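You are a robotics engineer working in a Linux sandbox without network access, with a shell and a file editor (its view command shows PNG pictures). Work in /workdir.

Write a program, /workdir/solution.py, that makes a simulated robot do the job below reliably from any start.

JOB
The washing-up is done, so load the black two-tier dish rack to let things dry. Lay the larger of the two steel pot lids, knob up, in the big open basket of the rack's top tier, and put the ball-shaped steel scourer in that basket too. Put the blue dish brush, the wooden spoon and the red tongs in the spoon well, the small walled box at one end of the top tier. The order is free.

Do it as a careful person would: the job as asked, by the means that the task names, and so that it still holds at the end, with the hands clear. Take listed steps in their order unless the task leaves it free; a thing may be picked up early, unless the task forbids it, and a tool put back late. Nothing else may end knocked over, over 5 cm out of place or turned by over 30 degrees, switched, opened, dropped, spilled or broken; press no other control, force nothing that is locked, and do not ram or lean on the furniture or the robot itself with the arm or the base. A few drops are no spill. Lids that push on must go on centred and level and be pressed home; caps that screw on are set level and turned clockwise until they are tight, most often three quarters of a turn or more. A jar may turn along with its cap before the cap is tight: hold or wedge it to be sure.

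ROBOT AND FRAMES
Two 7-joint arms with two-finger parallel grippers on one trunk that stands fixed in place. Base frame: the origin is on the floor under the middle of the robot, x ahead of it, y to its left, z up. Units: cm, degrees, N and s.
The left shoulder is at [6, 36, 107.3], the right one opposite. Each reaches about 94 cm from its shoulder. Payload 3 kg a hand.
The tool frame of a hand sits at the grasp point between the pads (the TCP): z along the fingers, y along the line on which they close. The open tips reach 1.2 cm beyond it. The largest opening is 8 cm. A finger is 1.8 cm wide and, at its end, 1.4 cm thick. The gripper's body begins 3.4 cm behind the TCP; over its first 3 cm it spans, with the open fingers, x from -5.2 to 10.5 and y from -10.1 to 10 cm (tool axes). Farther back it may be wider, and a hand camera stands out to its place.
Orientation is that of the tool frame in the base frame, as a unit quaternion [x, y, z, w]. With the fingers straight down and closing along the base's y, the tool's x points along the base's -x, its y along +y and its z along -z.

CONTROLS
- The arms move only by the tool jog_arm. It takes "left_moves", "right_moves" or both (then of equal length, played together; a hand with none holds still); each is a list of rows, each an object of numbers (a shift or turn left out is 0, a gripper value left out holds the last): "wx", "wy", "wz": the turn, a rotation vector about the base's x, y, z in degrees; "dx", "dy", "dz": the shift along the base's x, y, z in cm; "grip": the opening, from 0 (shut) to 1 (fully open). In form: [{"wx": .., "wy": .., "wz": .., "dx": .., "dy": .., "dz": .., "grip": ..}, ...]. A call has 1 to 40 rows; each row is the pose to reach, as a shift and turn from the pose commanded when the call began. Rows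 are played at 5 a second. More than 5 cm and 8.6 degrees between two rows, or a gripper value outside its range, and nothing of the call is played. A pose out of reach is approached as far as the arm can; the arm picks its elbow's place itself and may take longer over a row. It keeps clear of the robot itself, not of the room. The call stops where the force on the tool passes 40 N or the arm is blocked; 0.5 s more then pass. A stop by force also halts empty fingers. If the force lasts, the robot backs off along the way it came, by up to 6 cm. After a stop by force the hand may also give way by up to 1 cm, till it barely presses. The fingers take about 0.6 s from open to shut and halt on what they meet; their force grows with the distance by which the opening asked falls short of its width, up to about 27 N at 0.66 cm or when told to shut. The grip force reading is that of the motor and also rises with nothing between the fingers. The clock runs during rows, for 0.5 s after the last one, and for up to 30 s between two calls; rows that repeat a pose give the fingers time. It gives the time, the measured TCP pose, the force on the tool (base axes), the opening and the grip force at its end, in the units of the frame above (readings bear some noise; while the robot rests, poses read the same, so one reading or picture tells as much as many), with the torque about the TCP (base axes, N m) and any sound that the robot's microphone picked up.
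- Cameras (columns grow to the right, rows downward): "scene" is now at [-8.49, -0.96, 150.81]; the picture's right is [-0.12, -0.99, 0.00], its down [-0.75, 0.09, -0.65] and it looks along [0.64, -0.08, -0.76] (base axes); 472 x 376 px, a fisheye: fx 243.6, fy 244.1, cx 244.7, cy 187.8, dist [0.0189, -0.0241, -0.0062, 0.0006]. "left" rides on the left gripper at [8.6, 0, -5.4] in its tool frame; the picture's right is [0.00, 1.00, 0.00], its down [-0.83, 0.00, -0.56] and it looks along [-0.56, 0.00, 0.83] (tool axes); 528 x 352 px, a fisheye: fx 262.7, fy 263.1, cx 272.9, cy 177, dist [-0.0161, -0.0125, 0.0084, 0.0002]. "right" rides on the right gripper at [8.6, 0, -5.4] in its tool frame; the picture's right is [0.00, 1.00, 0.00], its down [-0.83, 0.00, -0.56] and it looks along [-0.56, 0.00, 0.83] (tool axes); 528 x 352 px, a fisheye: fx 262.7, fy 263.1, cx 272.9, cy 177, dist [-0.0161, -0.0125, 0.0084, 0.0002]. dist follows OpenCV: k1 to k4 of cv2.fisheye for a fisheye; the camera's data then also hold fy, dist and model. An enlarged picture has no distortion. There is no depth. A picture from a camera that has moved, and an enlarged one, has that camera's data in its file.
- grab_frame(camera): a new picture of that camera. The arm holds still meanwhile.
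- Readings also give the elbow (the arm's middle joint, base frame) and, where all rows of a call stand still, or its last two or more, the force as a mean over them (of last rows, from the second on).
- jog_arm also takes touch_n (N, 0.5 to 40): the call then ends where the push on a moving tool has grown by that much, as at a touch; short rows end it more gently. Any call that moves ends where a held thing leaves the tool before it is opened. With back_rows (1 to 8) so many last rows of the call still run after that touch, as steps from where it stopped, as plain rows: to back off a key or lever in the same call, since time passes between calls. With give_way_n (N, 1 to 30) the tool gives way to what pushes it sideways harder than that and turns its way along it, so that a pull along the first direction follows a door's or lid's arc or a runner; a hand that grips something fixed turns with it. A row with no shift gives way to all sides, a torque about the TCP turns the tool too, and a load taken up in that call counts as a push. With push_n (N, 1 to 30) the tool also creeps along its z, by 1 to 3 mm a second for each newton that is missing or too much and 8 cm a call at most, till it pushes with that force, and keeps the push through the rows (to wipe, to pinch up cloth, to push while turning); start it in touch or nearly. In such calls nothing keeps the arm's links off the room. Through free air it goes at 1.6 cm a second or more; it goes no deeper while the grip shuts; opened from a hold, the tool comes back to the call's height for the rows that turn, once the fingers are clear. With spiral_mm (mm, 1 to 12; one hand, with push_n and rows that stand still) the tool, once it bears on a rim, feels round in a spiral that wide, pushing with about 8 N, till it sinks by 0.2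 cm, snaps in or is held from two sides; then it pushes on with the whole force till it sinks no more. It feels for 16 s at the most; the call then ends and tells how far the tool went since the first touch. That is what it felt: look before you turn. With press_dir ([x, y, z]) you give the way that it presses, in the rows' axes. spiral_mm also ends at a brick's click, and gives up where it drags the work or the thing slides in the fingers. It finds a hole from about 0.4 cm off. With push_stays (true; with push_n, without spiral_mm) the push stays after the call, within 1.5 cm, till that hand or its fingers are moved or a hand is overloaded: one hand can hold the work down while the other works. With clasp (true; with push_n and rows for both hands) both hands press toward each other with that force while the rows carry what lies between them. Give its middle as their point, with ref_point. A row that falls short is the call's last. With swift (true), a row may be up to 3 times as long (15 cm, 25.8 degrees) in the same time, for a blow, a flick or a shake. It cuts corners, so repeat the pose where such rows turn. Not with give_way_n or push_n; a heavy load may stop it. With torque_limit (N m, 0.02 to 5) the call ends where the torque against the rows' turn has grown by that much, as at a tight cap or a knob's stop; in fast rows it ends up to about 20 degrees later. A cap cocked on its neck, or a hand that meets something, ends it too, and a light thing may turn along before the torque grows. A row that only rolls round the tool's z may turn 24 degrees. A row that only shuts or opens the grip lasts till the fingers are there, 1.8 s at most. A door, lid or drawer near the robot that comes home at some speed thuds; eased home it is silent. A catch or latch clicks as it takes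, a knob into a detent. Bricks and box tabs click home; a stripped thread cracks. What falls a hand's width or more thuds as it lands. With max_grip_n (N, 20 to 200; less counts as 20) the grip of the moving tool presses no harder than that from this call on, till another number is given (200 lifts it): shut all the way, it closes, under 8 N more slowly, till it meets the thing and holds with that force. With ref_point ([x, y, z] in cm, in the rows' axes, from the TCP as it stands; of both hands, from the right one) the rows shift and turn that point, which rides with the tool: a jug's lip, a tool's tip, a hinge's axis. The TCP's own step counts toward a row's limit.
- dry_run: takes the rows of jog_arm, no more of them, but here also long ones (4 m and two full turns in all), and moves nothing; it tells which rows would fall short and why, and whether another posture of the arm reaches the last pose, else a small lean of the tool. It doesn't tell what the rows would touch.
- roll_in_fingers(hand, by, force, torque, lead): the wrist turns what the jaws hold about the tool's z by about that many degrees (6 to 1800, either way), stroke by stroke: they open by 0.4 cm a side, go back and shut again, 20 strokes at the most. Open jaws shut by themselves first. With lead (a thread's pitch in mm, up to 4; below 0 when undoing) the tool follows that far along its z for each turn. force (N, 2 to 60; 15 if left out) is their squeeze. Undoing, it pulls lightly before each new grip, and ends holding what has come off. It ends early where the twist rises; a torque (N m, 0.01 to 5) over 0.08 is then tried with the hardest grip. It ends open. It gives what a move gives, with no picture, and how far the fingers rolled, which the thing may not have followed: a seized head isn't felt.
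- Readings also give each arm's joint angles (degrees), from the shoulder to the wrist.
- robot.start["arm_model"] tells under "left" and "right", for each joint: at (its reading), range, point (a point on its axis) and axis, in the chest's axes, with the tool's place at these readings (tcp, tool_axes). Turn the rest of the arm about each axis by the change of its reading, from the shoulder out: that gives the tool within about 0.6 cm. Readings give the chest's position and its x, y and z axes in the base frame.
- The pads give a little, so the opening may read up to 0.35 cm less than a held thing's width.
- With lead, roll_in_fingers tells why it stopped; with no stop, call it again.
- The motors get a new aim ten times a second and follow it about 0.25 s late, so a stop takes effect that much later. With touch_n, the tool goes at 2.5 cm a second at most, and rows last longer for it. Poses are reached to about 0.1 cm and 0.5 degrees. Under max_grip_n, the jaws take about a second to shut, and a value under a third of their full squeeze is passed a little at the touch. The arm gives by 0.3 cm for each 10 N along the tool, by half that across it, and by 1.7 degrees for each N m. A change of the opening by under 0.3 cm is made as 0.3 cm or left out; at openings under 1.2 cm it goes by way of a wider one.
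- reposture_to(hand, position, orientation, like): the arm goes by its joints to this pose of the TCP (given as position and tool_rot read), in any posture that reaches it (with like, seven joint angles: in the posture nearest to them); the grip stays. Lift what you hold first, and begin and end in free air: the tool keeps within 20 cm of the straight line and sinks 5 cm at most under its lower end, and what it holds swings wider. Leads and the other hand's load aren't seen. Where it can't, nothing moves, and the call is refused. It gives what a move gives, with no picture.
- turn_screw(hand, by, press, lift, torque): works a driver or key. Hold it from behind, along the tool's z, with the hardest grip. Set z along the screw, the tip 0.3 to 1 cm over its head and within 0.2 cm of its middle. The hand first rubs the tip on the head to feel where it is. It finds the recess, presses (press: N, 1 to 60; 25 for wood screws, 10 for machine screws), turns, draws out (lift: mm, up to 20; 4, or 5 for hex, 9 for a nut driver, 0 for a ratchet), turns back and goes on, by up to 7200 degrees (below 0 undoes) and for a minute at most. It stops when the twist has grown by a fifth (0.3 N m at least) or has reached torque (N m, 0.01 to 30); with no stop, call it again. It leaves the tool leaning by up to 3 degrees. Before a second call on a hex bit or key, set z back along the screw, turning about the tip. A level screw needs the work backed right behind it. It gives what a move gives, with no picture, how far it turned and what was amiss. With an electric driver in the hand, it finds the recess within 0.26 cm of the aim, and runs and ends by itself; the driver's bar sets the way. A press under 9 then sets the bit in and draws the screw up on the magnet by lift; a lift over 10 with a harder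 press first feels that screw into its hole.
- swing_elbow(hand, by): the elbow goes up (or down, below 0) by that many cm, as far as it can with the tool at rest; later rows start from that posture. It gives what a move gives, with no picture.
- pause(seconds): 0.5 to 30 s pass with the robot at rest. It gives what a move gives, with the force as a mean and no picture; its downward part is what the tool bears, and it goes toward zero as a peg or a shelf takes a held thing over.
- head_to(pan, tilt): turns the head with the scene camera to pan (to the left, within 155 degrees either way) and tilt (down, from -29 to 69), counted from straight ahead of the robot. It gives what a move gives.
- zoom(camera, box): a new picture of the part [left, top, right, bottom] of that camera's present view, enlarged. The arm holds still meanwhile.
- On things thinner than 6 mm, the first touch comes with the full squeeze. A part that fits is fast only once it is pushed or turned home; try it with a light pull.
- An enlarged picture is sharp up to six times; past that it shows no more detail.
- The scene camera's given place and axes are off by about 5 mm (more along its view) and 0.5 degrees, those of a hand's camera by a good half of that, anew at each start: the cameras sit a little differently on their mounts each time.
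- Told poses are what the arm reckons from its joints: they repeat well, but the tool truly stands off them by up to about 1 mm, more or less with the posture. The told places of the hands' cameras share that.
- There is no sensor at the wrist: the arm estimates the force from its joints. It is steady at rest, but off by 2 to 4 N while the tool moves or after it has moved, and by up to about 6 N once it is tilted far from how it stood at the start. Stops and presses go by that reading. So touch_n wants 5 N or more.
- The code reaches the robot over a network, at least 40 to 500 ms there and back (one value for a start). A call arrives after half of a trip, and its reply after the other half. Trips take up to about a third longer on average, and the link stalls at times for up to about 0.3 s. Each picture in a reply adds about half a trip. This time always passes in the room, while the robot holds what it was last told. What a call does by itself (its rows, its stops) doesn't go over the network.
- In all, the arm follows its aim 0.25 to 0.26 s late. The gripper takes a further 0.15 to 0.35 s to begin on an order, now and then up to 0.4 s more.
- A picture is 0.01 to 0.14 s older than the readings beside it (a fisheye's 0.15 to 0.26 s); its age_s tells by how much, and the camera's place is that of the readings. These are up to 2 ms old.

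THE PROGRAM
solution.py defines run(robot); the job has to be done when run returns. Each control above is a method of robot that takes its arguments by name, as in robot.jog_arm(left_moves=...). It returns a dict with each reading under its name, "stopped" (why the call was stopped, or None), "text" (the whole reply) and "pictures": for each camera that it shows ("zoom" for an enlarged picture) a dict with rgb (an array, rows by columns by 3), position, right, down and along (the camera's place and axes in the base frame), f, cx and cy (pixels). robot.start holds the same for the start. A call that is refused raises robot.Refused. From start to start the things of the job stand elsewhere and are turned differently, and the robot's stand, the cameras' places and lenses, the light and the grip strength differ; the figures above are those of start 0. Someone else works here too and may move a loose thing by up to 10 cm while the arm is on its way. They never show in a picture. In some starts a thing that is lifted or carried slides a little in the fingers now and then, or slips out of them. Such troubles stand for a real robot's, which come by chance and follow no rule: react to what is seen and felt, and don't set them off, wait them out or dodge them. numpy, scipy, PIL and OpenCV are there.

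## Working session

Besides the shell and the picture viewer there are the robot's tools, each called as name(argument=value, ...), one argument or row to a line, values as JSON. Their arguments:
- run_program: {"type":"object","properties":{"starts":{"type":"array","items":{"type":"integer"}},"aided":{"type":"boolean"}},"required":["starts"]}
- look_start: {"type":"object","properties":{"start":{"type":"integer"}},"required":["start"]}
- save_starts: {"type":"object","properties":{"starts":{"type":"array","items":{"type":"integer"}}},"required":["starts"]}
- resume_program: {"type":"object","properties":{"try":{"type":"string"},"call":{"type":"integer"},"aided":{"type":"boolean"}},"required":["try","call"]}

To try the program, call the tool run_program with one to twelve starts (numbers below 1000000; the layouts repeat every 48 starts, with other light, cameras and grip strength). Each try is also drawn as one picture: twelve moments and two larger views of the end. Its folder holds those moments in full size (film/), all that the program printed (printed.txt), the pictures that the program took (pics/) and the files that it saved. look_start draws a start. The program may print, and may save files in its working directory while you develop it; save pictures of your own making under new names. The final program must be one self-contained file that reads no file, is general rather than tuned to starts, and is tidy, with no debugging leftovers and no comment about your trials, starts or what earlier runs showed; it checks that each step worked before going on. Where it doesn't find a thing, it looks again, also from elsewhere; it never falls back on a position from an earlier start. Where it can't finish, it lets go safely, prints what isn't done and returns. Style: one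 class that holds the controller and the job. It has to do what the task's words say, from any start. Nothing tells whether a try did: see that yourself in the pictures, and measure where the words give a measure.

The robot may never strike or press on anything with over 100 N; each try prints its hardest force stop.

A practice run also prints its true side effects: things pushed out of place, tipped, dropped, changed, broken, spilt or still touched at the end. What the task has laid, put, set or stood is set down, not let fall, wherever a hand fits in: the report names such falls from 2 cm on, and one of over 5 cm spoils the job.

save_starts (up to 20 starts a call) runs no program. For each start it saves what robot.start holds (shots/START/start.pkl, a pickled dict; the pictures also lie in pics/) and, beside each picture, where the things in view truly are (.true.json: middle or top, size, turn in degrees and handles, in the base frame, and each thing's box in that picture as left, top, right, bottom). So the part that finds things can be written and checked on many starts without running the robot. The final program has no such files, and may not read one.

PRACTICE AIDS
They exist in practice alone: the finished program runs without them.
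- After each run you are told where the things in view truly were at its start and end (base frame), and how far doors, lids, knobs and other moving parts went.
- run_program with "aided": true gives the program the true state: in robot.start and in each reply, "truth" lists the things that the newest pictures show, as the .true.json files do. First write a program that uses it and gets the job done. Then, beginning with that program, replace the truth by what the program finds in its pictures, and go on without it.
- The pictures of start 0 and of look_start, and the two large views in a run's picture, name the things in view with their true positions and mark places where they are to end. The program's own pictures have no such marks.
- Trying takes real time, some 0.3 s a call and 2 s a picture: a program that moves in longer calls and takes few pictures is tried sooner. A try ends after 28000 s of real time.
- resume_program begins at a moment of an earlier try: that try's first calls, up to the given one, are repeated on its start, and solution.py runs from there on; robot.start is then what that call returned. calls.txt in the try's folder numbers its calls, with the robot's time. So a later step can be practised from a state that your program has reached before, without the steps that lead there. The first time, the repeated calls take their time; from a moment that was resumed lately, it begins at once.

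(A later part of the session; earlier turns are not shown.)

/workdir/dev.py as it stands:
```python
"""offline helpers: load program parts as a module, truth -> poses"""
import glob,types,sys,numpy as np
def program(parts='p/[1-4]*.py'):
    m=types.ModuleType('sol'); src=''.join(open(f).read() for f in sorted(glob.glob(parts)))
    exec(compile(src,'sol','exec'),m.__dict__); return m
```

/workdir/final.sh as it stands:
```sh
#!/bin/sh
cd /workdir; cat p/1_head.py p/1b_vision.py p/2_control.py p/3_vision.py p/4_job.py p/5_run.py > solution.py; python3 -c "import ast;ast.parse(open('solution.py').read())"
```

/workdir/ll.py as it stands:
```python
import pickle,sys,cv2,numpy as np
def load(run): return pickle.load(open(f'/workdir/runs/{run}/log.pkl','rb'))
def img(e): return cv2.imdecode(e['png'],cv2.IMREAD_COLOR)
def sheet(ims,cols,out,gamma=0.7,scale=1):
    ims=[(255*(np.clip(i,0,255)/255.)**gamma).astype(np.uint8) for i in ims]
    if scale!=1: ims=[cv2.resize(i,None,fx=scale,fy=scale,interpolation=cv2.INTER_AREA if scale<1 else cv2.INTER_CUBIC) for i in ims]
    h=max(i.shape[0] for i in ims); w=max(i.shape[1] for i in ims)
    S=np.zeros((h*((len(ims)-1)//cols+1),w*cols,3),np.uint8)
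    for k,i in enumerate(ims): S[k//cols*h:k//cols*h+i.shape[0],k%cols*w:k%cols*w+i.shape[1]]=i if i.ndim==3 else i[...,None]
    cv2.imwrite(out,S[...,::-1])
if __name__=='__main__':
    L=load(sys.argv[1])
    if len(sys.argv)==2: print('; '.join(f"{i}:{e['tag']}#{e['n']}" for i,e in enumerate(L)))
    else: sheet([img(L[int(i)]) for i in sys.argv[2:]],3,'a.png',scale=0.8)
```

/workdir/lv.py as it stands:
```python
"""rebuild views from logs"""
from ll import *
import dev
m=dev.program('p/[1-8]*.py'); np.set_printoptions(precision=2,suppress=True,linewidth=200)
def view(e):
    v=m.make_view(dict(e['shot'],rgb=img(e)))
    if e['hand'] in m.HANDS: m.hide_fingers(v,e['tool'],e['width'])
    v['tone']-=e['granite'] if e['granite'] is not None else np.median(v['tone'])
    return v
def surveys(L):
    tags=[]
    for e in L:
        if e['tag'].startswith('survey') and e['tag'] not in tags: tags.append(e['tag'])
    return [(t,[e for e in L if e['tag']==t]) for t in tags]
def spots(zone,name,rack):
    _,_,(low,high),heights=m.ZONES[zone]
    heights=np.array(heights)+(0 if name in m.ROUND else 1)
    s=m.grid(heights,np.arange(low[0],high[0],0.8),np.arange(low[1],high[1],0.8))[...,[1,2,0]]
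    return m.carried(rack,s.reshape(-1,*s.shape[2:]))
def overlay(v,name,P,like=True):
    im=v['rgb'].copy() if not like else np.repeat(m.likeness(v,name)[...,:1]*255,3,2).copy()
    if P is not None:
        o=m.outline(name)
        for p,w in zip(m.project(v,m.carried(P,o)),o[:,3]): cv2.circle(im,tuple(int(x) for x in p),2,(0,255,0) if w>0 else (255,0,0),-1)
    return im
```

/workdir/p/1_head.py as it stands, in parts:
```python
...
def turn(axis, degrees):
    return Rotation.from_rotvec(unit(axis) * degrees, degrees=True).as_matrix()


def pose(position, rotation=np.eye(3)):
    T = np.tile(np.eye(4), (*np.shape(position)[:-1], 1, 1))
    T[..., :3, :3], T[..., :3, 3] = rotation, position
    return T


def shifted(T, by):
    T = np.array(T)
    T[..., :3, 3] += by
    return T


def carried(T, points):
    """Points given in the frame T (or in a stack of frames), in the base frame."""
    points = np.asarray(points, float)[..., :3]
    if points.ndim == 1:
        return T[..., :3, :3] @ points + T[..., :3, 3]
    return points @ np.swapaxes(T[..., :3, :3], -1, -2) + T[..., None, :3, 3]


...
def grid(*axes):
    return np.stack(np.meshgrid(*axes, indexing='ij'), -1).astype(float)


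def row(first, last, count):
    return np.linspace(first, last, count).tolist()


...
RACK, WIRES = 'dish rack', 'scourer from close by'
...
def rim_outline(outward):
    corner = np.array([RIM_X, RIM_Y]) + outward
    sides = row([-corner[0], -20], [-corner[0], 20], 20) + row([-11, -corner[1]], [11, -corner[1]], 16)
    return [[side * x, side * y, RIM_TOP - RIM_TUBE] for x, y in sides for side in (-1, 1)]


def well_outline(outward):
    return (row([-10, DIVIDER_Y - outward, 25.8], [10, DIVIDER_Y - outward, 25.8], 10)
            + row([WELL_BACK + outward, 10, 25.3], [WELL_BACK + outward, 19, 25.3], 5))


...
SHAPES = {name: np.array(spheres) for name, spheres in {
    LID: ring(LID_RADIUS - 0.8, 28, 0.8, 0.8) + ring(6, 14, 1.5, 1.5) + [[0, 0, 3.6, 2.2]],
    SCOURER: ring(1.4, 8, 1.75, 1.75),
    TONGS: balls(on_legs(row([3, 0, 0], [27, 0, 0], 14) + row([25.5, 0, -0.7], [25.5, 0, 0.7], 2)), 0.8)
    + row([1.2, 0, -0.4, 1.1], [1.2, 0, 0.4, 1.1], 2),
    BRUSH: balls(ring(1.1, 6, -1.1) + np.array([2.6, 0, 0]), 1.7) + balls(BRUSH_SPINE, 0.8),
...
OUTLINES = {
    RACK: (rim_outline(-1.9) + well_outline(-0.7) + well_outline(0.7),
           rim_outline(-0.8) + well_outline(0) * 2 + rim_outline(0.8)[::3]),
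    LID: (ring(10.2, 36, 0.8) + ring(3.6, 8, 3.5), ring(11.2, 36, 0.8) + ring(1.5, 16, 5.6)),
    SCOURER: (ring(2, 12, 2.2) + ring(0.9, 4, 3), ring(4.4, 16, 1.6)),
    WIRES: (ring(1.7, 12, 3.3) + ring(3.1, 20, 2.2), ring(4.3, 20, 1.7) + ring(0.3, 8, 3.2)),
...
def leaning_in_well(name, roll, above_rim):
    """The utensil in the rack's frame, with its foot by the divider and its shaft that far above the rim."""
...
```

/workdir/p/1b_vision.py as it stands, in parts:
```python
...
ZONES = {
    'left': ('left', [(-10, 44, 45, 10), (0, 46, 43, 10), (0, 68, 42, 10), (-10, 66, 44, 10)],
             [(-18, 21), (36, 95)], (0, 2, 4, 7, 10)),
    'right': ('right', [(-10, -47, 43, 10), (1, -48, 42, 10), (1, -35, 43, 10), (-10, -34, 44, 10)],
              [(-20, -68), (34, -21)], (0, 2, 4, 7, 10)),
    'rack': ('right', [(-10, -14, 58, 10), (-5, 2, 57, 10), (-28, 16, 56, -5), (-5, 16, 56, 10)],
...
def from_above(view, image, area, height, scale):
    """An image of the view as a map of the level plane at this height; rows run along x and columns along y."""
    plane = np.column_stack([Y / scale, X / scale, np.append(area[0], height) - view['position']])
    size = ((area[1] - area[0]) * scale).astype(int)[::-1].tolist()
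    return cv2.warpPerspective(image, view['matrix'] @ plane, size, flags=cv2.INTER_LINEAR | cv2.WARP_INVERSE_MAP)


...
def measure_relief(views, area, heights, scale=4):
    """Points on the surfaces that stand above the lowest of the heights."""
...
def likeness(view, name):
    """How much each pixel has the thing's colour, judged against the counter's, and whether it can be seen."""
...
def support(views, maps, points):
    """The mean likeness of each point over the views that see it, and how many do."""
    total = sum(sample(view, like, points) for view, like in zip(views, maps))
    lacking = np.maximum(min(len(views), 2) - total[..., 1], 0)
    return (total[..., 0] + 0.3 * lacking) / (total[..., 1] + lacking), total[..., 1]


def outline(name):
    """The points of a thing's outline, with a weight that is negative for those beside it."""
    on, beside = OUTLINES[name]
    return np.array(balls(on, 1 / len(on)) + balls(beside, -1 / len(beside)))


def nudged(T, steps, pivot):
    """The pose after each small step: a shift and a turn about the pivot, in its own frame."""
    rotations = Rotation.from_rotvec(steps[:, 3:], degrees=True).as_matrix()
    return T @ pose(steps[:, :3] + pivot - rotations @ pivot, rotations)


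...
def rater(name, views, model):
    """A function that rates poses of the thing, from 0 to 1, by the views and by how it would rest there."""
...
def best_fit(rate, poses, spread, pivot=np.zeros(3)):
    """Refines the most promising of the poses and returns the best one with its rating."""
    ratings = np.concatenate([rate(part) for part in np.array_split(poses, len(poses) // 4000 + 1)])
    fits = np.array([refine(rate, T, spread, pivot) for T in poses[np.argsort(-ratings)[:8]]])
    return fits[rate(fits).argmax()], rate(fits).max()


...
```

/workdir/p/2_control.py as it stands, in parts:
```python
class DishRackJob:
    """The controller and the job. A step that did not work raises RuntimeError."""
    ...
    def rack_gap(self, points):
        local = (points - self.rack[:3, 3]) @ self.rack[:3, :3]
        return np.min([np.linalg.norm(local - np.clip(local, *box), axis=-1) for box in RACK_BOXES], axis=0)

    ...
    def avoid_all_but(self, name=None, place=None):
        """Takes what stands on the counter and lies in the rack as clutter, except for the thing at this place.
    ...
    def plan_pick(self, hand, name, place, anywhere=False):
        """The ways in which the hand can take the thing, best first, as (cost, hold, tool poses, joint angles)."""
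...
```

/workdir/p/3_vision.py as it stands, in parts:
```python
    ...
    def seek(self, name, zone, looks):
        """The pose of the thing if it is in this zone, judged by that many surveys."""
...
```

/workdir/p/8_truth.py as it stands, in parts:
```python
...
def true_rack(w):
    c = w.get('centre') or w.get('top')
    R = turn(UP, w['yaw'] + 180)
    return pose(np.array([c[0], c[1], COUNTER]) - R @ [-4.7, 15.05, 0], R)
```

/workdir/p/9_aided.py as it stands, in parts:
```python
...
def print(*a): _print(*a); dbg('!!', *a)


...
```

View /workdir/a.png

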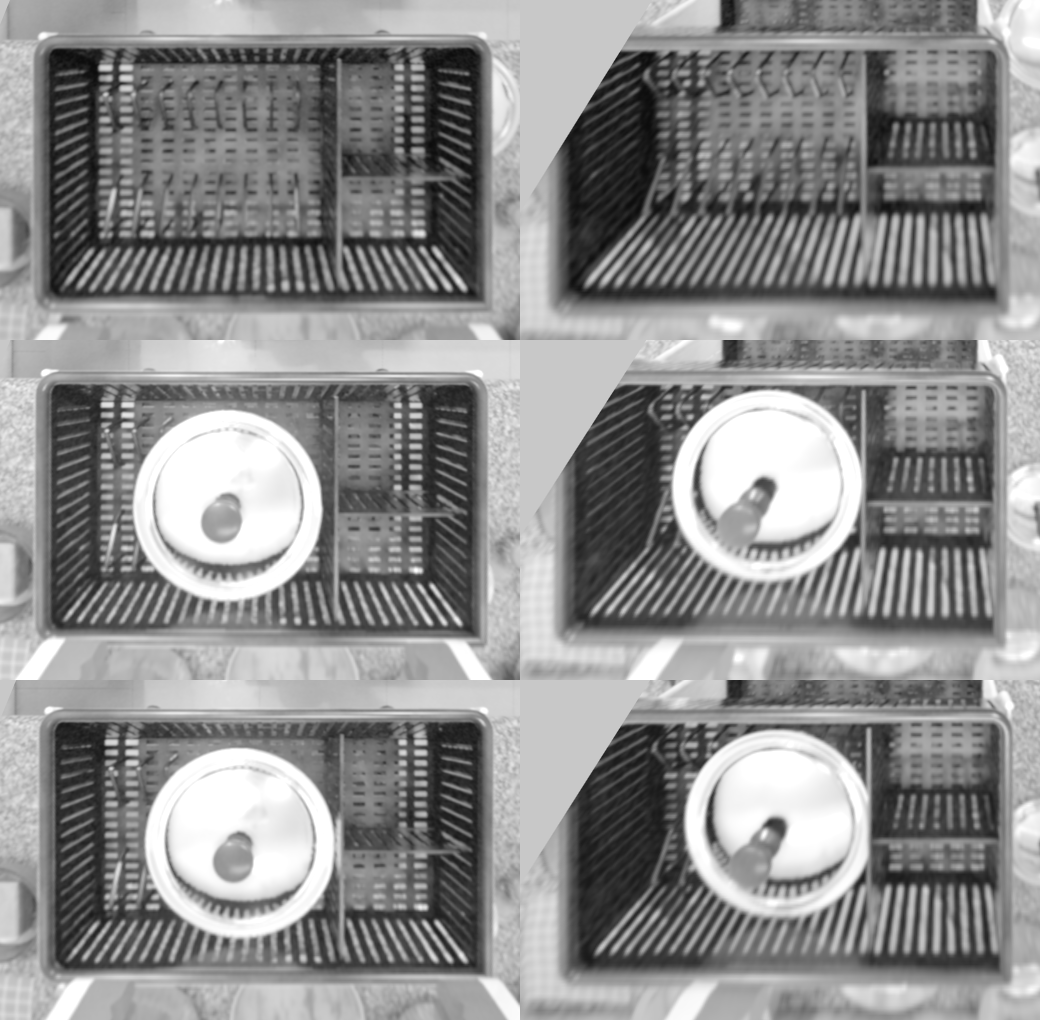

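```bash
cd /workdir; cat > v22.py <<'E'
from lv import *
np.set_printoptions(precision=2,linewidth=250)
d=np.arange(-3,2.1,.25); print('    ',d)
for run,tag in (('020_start61','50'),('020_start58','39'),('020_start63','40'),('020_start56','40'),('020_start69','40')):
    L=load(run); E=[E for t,E in surveys(L) if t.split()[2]==tag][0]; V=[view(e) for e in E]
    T=m.true_rack(E[-1]['truth']['dish rack spoon well']); M=[m.likeness(v,m.RACK) for v in V]
    print(run)
    for name,f in (('y+',lambda o:m.row([-11,22.75+o,26.7],[11,22.75+o,26.7],16)),('y-',lambda o:m.row([-11,-22.75-o,26.7],[11,-22.75-o,26.7],16)),('dv',lambda o:m.row([-10,7.95+o,25.8],[10,7.95+o,25.8],16)),
                   ('x+',lambda o:m.row([13.75+o,-20,26.7],[13.75+o,20,26.7],16)),('x-',lambda o:m.row([-13.75-o,-20,26.7],[-13.75-o,20,26.7],16)),('wb',lambda o:m.row([1.05+o,10,25.3],[1.05+o,19,25.3],16))):
        print(' ',name,(100*m.support(V,M,m.carried(T,np.array([f(o) for o in d]).reshape(-1,3)).reshape(len(d),-1,3))[0].mean(1)).astype(int))
E
python3 v22.py
```

```text
     [-3.   -2.75 -2.5  -2.25 -2.   -1.75 -1.5  -1.25 -1.   -0.75 -0.5  -0.25  0.    0.25  0.5   0.75  1.    1.25  1.5   1.75  2.  ]
020_start61
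  y+ [91 92 92 92 93 93 93 91 86 80 69 58 44 29 16 11  9  9  8  9  9]
  y- [94 94 94 95 94 92 90 87 79 69 58 45 32 26 24 22 21 20 19 18 15]
  dv [79 80 82 84 86 86 85 84 84 84 84 80 71 71 80 83 82 81 81 83 85]
  x+ [72 71 70 72 74 80 83 83 80 74 63 52 44 37 28 21 18 17 16 16 16]
  x- [90 92 92 90 89 83 70 59 47 35 35 37 29 28 26 22 20 20 19 19 19]
  wb [92 91 91 93 94 95 95 95 95 95 95 93 87 76 70 72 76 78 75 72 72]
020_start58
  y+ [89 89 88 89 91 90 84 76 62 46 35 24 11  5  3  4  4  5  5  5  5]
  y- [94 96 94 91 91 87 79 69 58 44 35 24 15 14 13 13 13 13 11  8  5]
  dv [42 47 50 53 56 60 64 67 68 68 65 57 54 64 71 73 73 75 78 79 76]
  x+ [68 72 76 76 70 63 56 47 37 29 24 18 12 10  9  9  9  9  8  8  8]
  x- [71 77 81 82 81 81 79 62 40 28 17 17 24 14 16 16 15 15 15 14 14]
  wb [85 86 87 88 89 90 90 89 89 86 79 66 57 58 62 67 67 64 62 64 67]
020_start63
  y+ [91 90 89 89 91 92 88 81 73 58 46 35 21 11  8  8  9  9  9  9 10]
  y- [93 95 93 92 91 90 83 77 67 52 40 26 12  9  9  9 10 11 11 10  8]
  dv [39 45 51 54 57 61 66 70 72 73 70 60 60 71 76 75 73 74 78 80 80]
  x+ [66 69 73 71 71 68 63 57 47 38 31 24 18 14 13 12 11 11 11 11 12]
  x- [74 80 83 83 84 84 82 69 48 40 29 23 28 20 19 21 19 18 17 16 16]
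  wb [89 88 89 90 91 91 91 91 92 90 84 72 63 63 66 70 71 68 67 68 71]
020_start56
  y+ [87 90 90 89 88 88 88 83 77 68 52 39 28 17 10  7  6  5  5  5  5]
  y- [89 89 89 88 85 77 71 64 51 41 32 19 11 10 10 11 12 12 12 12 14]
  dv [34 40 46 50 53 56 61 65 66 65 63 57 47 48 60 64 65 68 72 74 74]
  x+ [60 67 74 77 76 71 65 59 48 36 28 23 16 11  9  8  8  8  8  8  8]
  x- [68 72 74 73 74 77 74 55 33 26 20 25 36 35 42 46 49 48 44 40 35]
  wb [89 90 90 89 89 89 91 92 91 87 75 60 58 64 68 69 69 68 67 69 71]
020_start69
  y+ [83 86 86 86 86 87 90 89 84 77 67 53 41 29 19 10  5  4  3  3  3]
  y- [94 92 89 90 91 87 78 72 65 55 45 34 22 13 11 10  9  8  8  6  4]
  dv [29 31 35 39 45 51 55 60 65 68 69 66 56 50 59 69 70 69 67 66 67]
  x+ [60 61 61 59 65 69 66 60 54 45 35 27 22 17 12  9  8  7  6  5  5]
  x- [67 72 77 78 79 78 74 62 44 34 22 18 21 20 17 17 15 14 13 12 12]
  wb [81 82 84 85 87 88 87 87 87 86 81 69 54 51 55 60 62 59 56 58 60]
```

```bash
cd /workdir; cat > v23.py <<'E'
from lv import *
import os
ro,wo=m.rim_outline,m.well_outline
TT={'old':m.OUTLINES[m.RACK],
 'a':(ro(-1.9)+ro(-1.3)+(wo(-0.7)+wo(0.7))*2, ro(-0.3)+ro(0.4)+wo(0)*4),
 'b':(ro(-1.5)+wo(-0.7)+wo(0.7), ro(0.1)+wo(0)*2),
 'c':(ro(-1.6)+(wo(-0.7)+wo(0.7))*2, ro(-0.1)+wo(0)*4),
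 'd':(ro(-1.9)+ro(-1.3)+(wo(-0.6)+wo(0.6))*4, ro(-0.5)+ro(0.3)+wo(0)*8)}
for d in sys.argv[1:]:
    run=os.path.basename(d); L=load(run); S=[E for t,E in surveys(L) if t.split()[1]=='rack' and len(E)==4 and 'dish rack spoon well' in E[-1]['truth']]
    for E in (S[0],S[1],S[-1]):
        V=[view(e) for e in E]; T=m.true_rack(E[-1]['truth']['dish rack spoon well']); res=[]
        steps=m.grid(np.arange(-3,3.1,0.6),np.arange(-3,3.1,0.6),0,0,0,range(-3,4,3)).reshape(-1,6)
        for k,o in TT.items():
            m.OUTLINES[m.RACK]=o; rate=m.rater(m.RACK,V,m.outline(m.RACK))
            P,r=m.best_fit(rate,m.nudged(E[0]['rack'],steps,np.zeros(3)),[0.4,0.4,0,0,0,1])
            res+=[*(P-T)[:2,3],np.degrees((np.linalg.inv(T)@P)[1,0]),r]
        print(run,*['%.2f'%x for x in res],flush=True)
E
(python3 v23.py runs/020_start5* runs/017_start1* > a.txt & python3 v23.py runs/020_start6* runs/017_start[234]*  > b.txt; wait); python3 - <<'E'
import numpy as np
np.set_printoptions(precision=2,suppress=True,linewidth=200)
A=np.array([l.split()[1:] for f in('a.txt','b.txt') for l in open('/workdir/'+f) if 'start68' not in l],float).reshape(-1,5,4)
print('mean\n',A.mean(0),'\nstd\n',A.std(0),'\nmax\n',np.abs(A).max(0),'\nmin r',A[...,3].min(0))
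E
```

```text
mean
 [[-0.11  0.04 -0.54  0.37]
 [ 0.08 -0.   -0.08  0.43]
 [ 0.09  0.03 -0.06  0.45]
 [ 0.11 -0.   -0.11  0.37]
 [ 0.01 -0.   -0.14  0.35]] 
std
 [[0.26 0.32 0.35 0.05]
 [0.22 0.26 0.3  0.04]
 [0.32 0.27 0.41 0.04]
 [0.25 0.27 0.4  0.04]
 [0.23 0.26 0.3  0.04]] 
max
 [[0.54 1.26 1.24 0.49]
 [0.52 0.54 0.98 0.51]
 [0.76 0.64 1.57 0.53]
 [0.62 0.57 1.33 0.47]
 [0.53 0.58 1.05 0.44]] 
min r [0.29 0.35 0.37 0.31 0.27]
```

```bash
cd /workdir; python3 - <<'E'
def edit(f,pairs):
    s=open(f).read()
    for a,b in pairs:
        assert s.count(a)==1,(f,a,s.count(a))
        s=s.replace(a,b)
    open(f,'w').write(s)
edit('p/1_head.py',[("""    RACK: (rim_outline(-1.9) + well_outline(-0.7) + well_outline(0.7),
           rim_outline(-0.8) + well_outline(0) * 2 + rim_outline(0.8)[::3]),""","""    RACK: (rim_outline(-1.9) + rim_outline(-1.3) + 2 * well_outline(-0.7) + 2 * well_outline(0.7),
           rim_outline(-0.3) + rim_outline(0.4) + 4 * well_outline(0)),""")])
E
cat > v24.py <<'E'
from lv import *
import os
for d in sys.argv[1:]:
    run=os.path.basename(d); L=load(run); e=L[0]; V=[view(e)]
    T=m.true_rack([x for x in L if 'dish rack spoon well' in x['truth']][0]['truth']['dish rack spoon well'])
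    places=m.grid(np.arange(48,85,0.7),np.arange(-60,20,0.7),m.COUNTER).reshape(-1,3)
    poses=np.concatenate([m.pose(places,m.turn(m.UP,yaw)) for yaw in range(-12,13,3)])
    rate=m.rater(m.RACK,V,m.outline(m.RACK)); P,r=m.best_fit(rate,poses,[0.6,0.6,0,0,0,1.5])
    far=poses[np.linalg.norm(poses[:,:2,3]-T[:2,3],axis=1)>4]
    print(run,(P-T)[:2,3],'%.2f'%r,'far %.2f'%m.best_fit(rate,far,[0.2,0.2,0,0,0,1.5])[1],flush=True)
E
(python3 v24.py runs/020_start5* runs/017_start1* > a.txt & python3 v24.py runs/020_start6* runs/017_start[234]*  > b.txt; wait); cat a.txt b.txt
cat > rp.py <<'E'
"""replay: job state from a log up to a call number"""
from lv import *
class R: start={}
def state(run,upto,name,stowed=()):
    L=[e for e in load(run) if e['n']<=upto]; j=m.DishRackJob(R); j.rack=L[-1]['rack']; last={}
    for t,E in surveys(L): last[t.split()[1]]=E
    for z,E in last.items():
        V=[view(e) for e in E]; j.surveys[z]=[V]
        if z!='rack':
            r=m.measure_relief(V,j.rack[:2,3]+m.ZONES[z][2],m.COUNTER+np.arange(0,14,0.5)); j.relief[z]=r[j.rack_gap(r)>2]
    j.stowed={k:j.rack@(m.pose([0,-3.9,22.2]) if k==m.LID else m.pose([1,-17.5,17.6]) if k==m.SCOURER else m.shifted(m.leaning_in_well(k,0,0),[0,-0.8,0])) for k in stowed}
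    zone=surveys(L)[-1][0].split()[1]
    return j,j.seek(name,zone,1),j.surveys[zone][0]
def plot(j,name,P,V,lo,hi,out='a.png',extra=()):
    area=j.rack[:2,3]+np.array([lo,hi]); sc=12
    im=np.ascontiguousarray(255*(m.from_above(V[1],V[1]['rgb'],area,86.5,sc)/255)**0.6).astype(np.uint8)
    px=lambda p:(int((p[1]-area[0][1])*sc),int((p[0]-area[0][0])*sc))
    for p in j.clutter.data: cv2.circle(im,px(p),1,(255,int(min(255,max(0,(p[2]-86)*30))),0),-1)
    for p in m.carried(P,m.SHAPES[name]): cv2.circle(im,px(p),3,(0,255,0),-1)
    for p in extra: cv2.circle(im,px(p),3,(0,0,255),-1)
    cv2.imwrite(out,im[...,::-1])
E
python3 - <<'E'
import sys; sys.argv=['x']
from rp import *
j,P,V=state('020_start63',132,m.TONGS,m.THINGS[:3]); j.avoid_all_but(m.TONGS,P)
print(np.linalg.inv(j.rack)@P); plot(j,m.TONGS,P,V,(-20,-68),(40,-15))
for j.margin in (1,0.2): print([len(j.plan_pick('right',m.TONGS,P,a)) for a in (False,True)])
E
```

```text
020_start52 [-0.03  0.02] 0.35 far 0.31
020_start53 [-0.11  0.5 ] 0.44 far 0.36
020_start54 [ 0.54 -0.4 ] 0.45 far 0.39
020_start56 [0.06 0.03] 0.37 far 0.30
020_start57 [-0.18  0.06] 0.43 far 0.36
020_start58 [ 0.13 -0.2 ] 0.42 far 0.35
017_start11 [ 0.27 -0.27] 0.39 far 0.31
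017_start14 [ 0.05 -0.51] 0.34 far 0.29
017_start17 [ 0.16 -0.37] 0.42 far 0.34
020_start61 [0.52 0.2 ] 0.41 far 0.33
020_start63 [ 0.13 -0.09] 0.41 far 0.35
020_start64 [0.6 0.3] 0.41 far 0.31
020_start66 [0.06 0.29] 0.42 far 0.34
020_start68 [0.26 0.33] 0.42 far 0.37
020_start69 [0.1  0.39] 0.44 far 0.34
017_start24 [0.23 0.08] 0.37 far 0.31
017_start3 [-0.12  0.12] 0.34 far 0.28
017_start40 [-0.2  -0.24] 0.37 far 0.32
[[  1.     0.06  -0.    -3.75]
 [  0.06  -1.     0.   -35.92]
 [  0.    -0.    -1.     1.5 ]
 [  0.     0.     0.     1.  ]]
[0, 0]
[0, 2]
```

View /workdir/a.png

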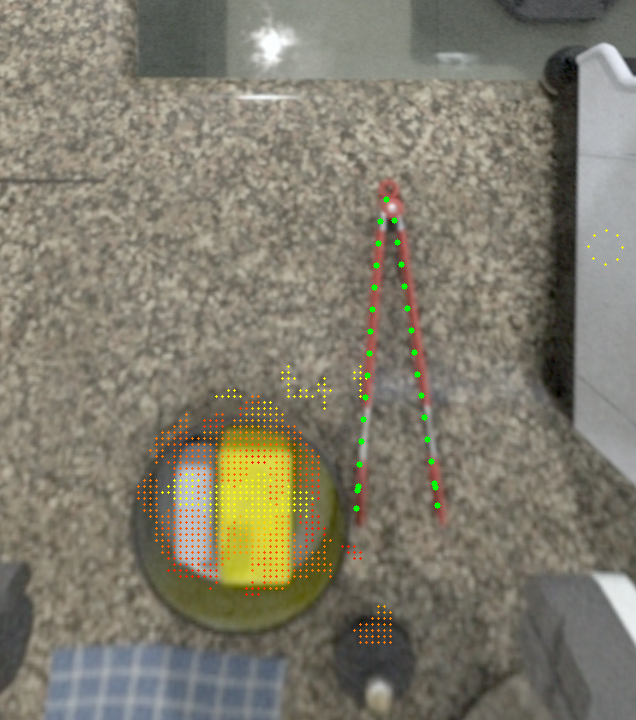

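```bash
cd /workdir; cat > v25.py <<'E'
from lv import *
import os,pickle
from scipy import ndimage
zone=sys.argv[1]; out={}
for d in sys.argv[3:]:
    run=os.path.basename(d); L=load(run); S=[E for t,E in surveys(L) if t.split()[1]==zone and len(E)==4]
    E=S[0]; V=[view(e) for e in E]; R=E[-1]['rack']; area=R[:2,3]+m.ZONES[zone][2]
    r=m.measure_relief(V,area,m.COUNTER+np.arange(0,14,0.5)); j=m.DishRackJob(type('R',(),{'start':{}})); j.rack=R; r=r[j.rack_gap(r)>2]
    sc=5; im=np.ascontiguousarray(255*(m.from_above(V[1],V[1]['rgb'],area,86.5,sc)/255)**0.6).astype(np.uint8)
    for p in r[np.argsort(r[:,2])]: cv2.circle(im,(int((p[1]-area[0][1])*sc),int((p[0]-area[0][0])*sc)),1,(255,0,0) if p[2]<89 else (255,160,0) if p[2]<92.6 else (0,255,255),-1)
    cv2.putText(im,run[9:],(2,14),0,0.5,(255,255,255)); out[run]=im
pickle.dump(out,open('/tmp/'+sys.argv[2],'wb'))
E
cat > v25.sh <<'E'
(python3 v25.py $1 a runs/020_start5* runs/017_start1* & python3 v25.py $1 b runs/020_start6* runs/017_start[234]*; wait)
python3 -c "
from ll import *
sheet([i for f in 'ab' for i in pickle.load(open('/tmp/'+f,'rb')).values()],$2,'$3',gamma=1)"
E
sh v25.sh right 6 a.png; sh v25.sh left 4 b.png
```

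```text
(no output)
```

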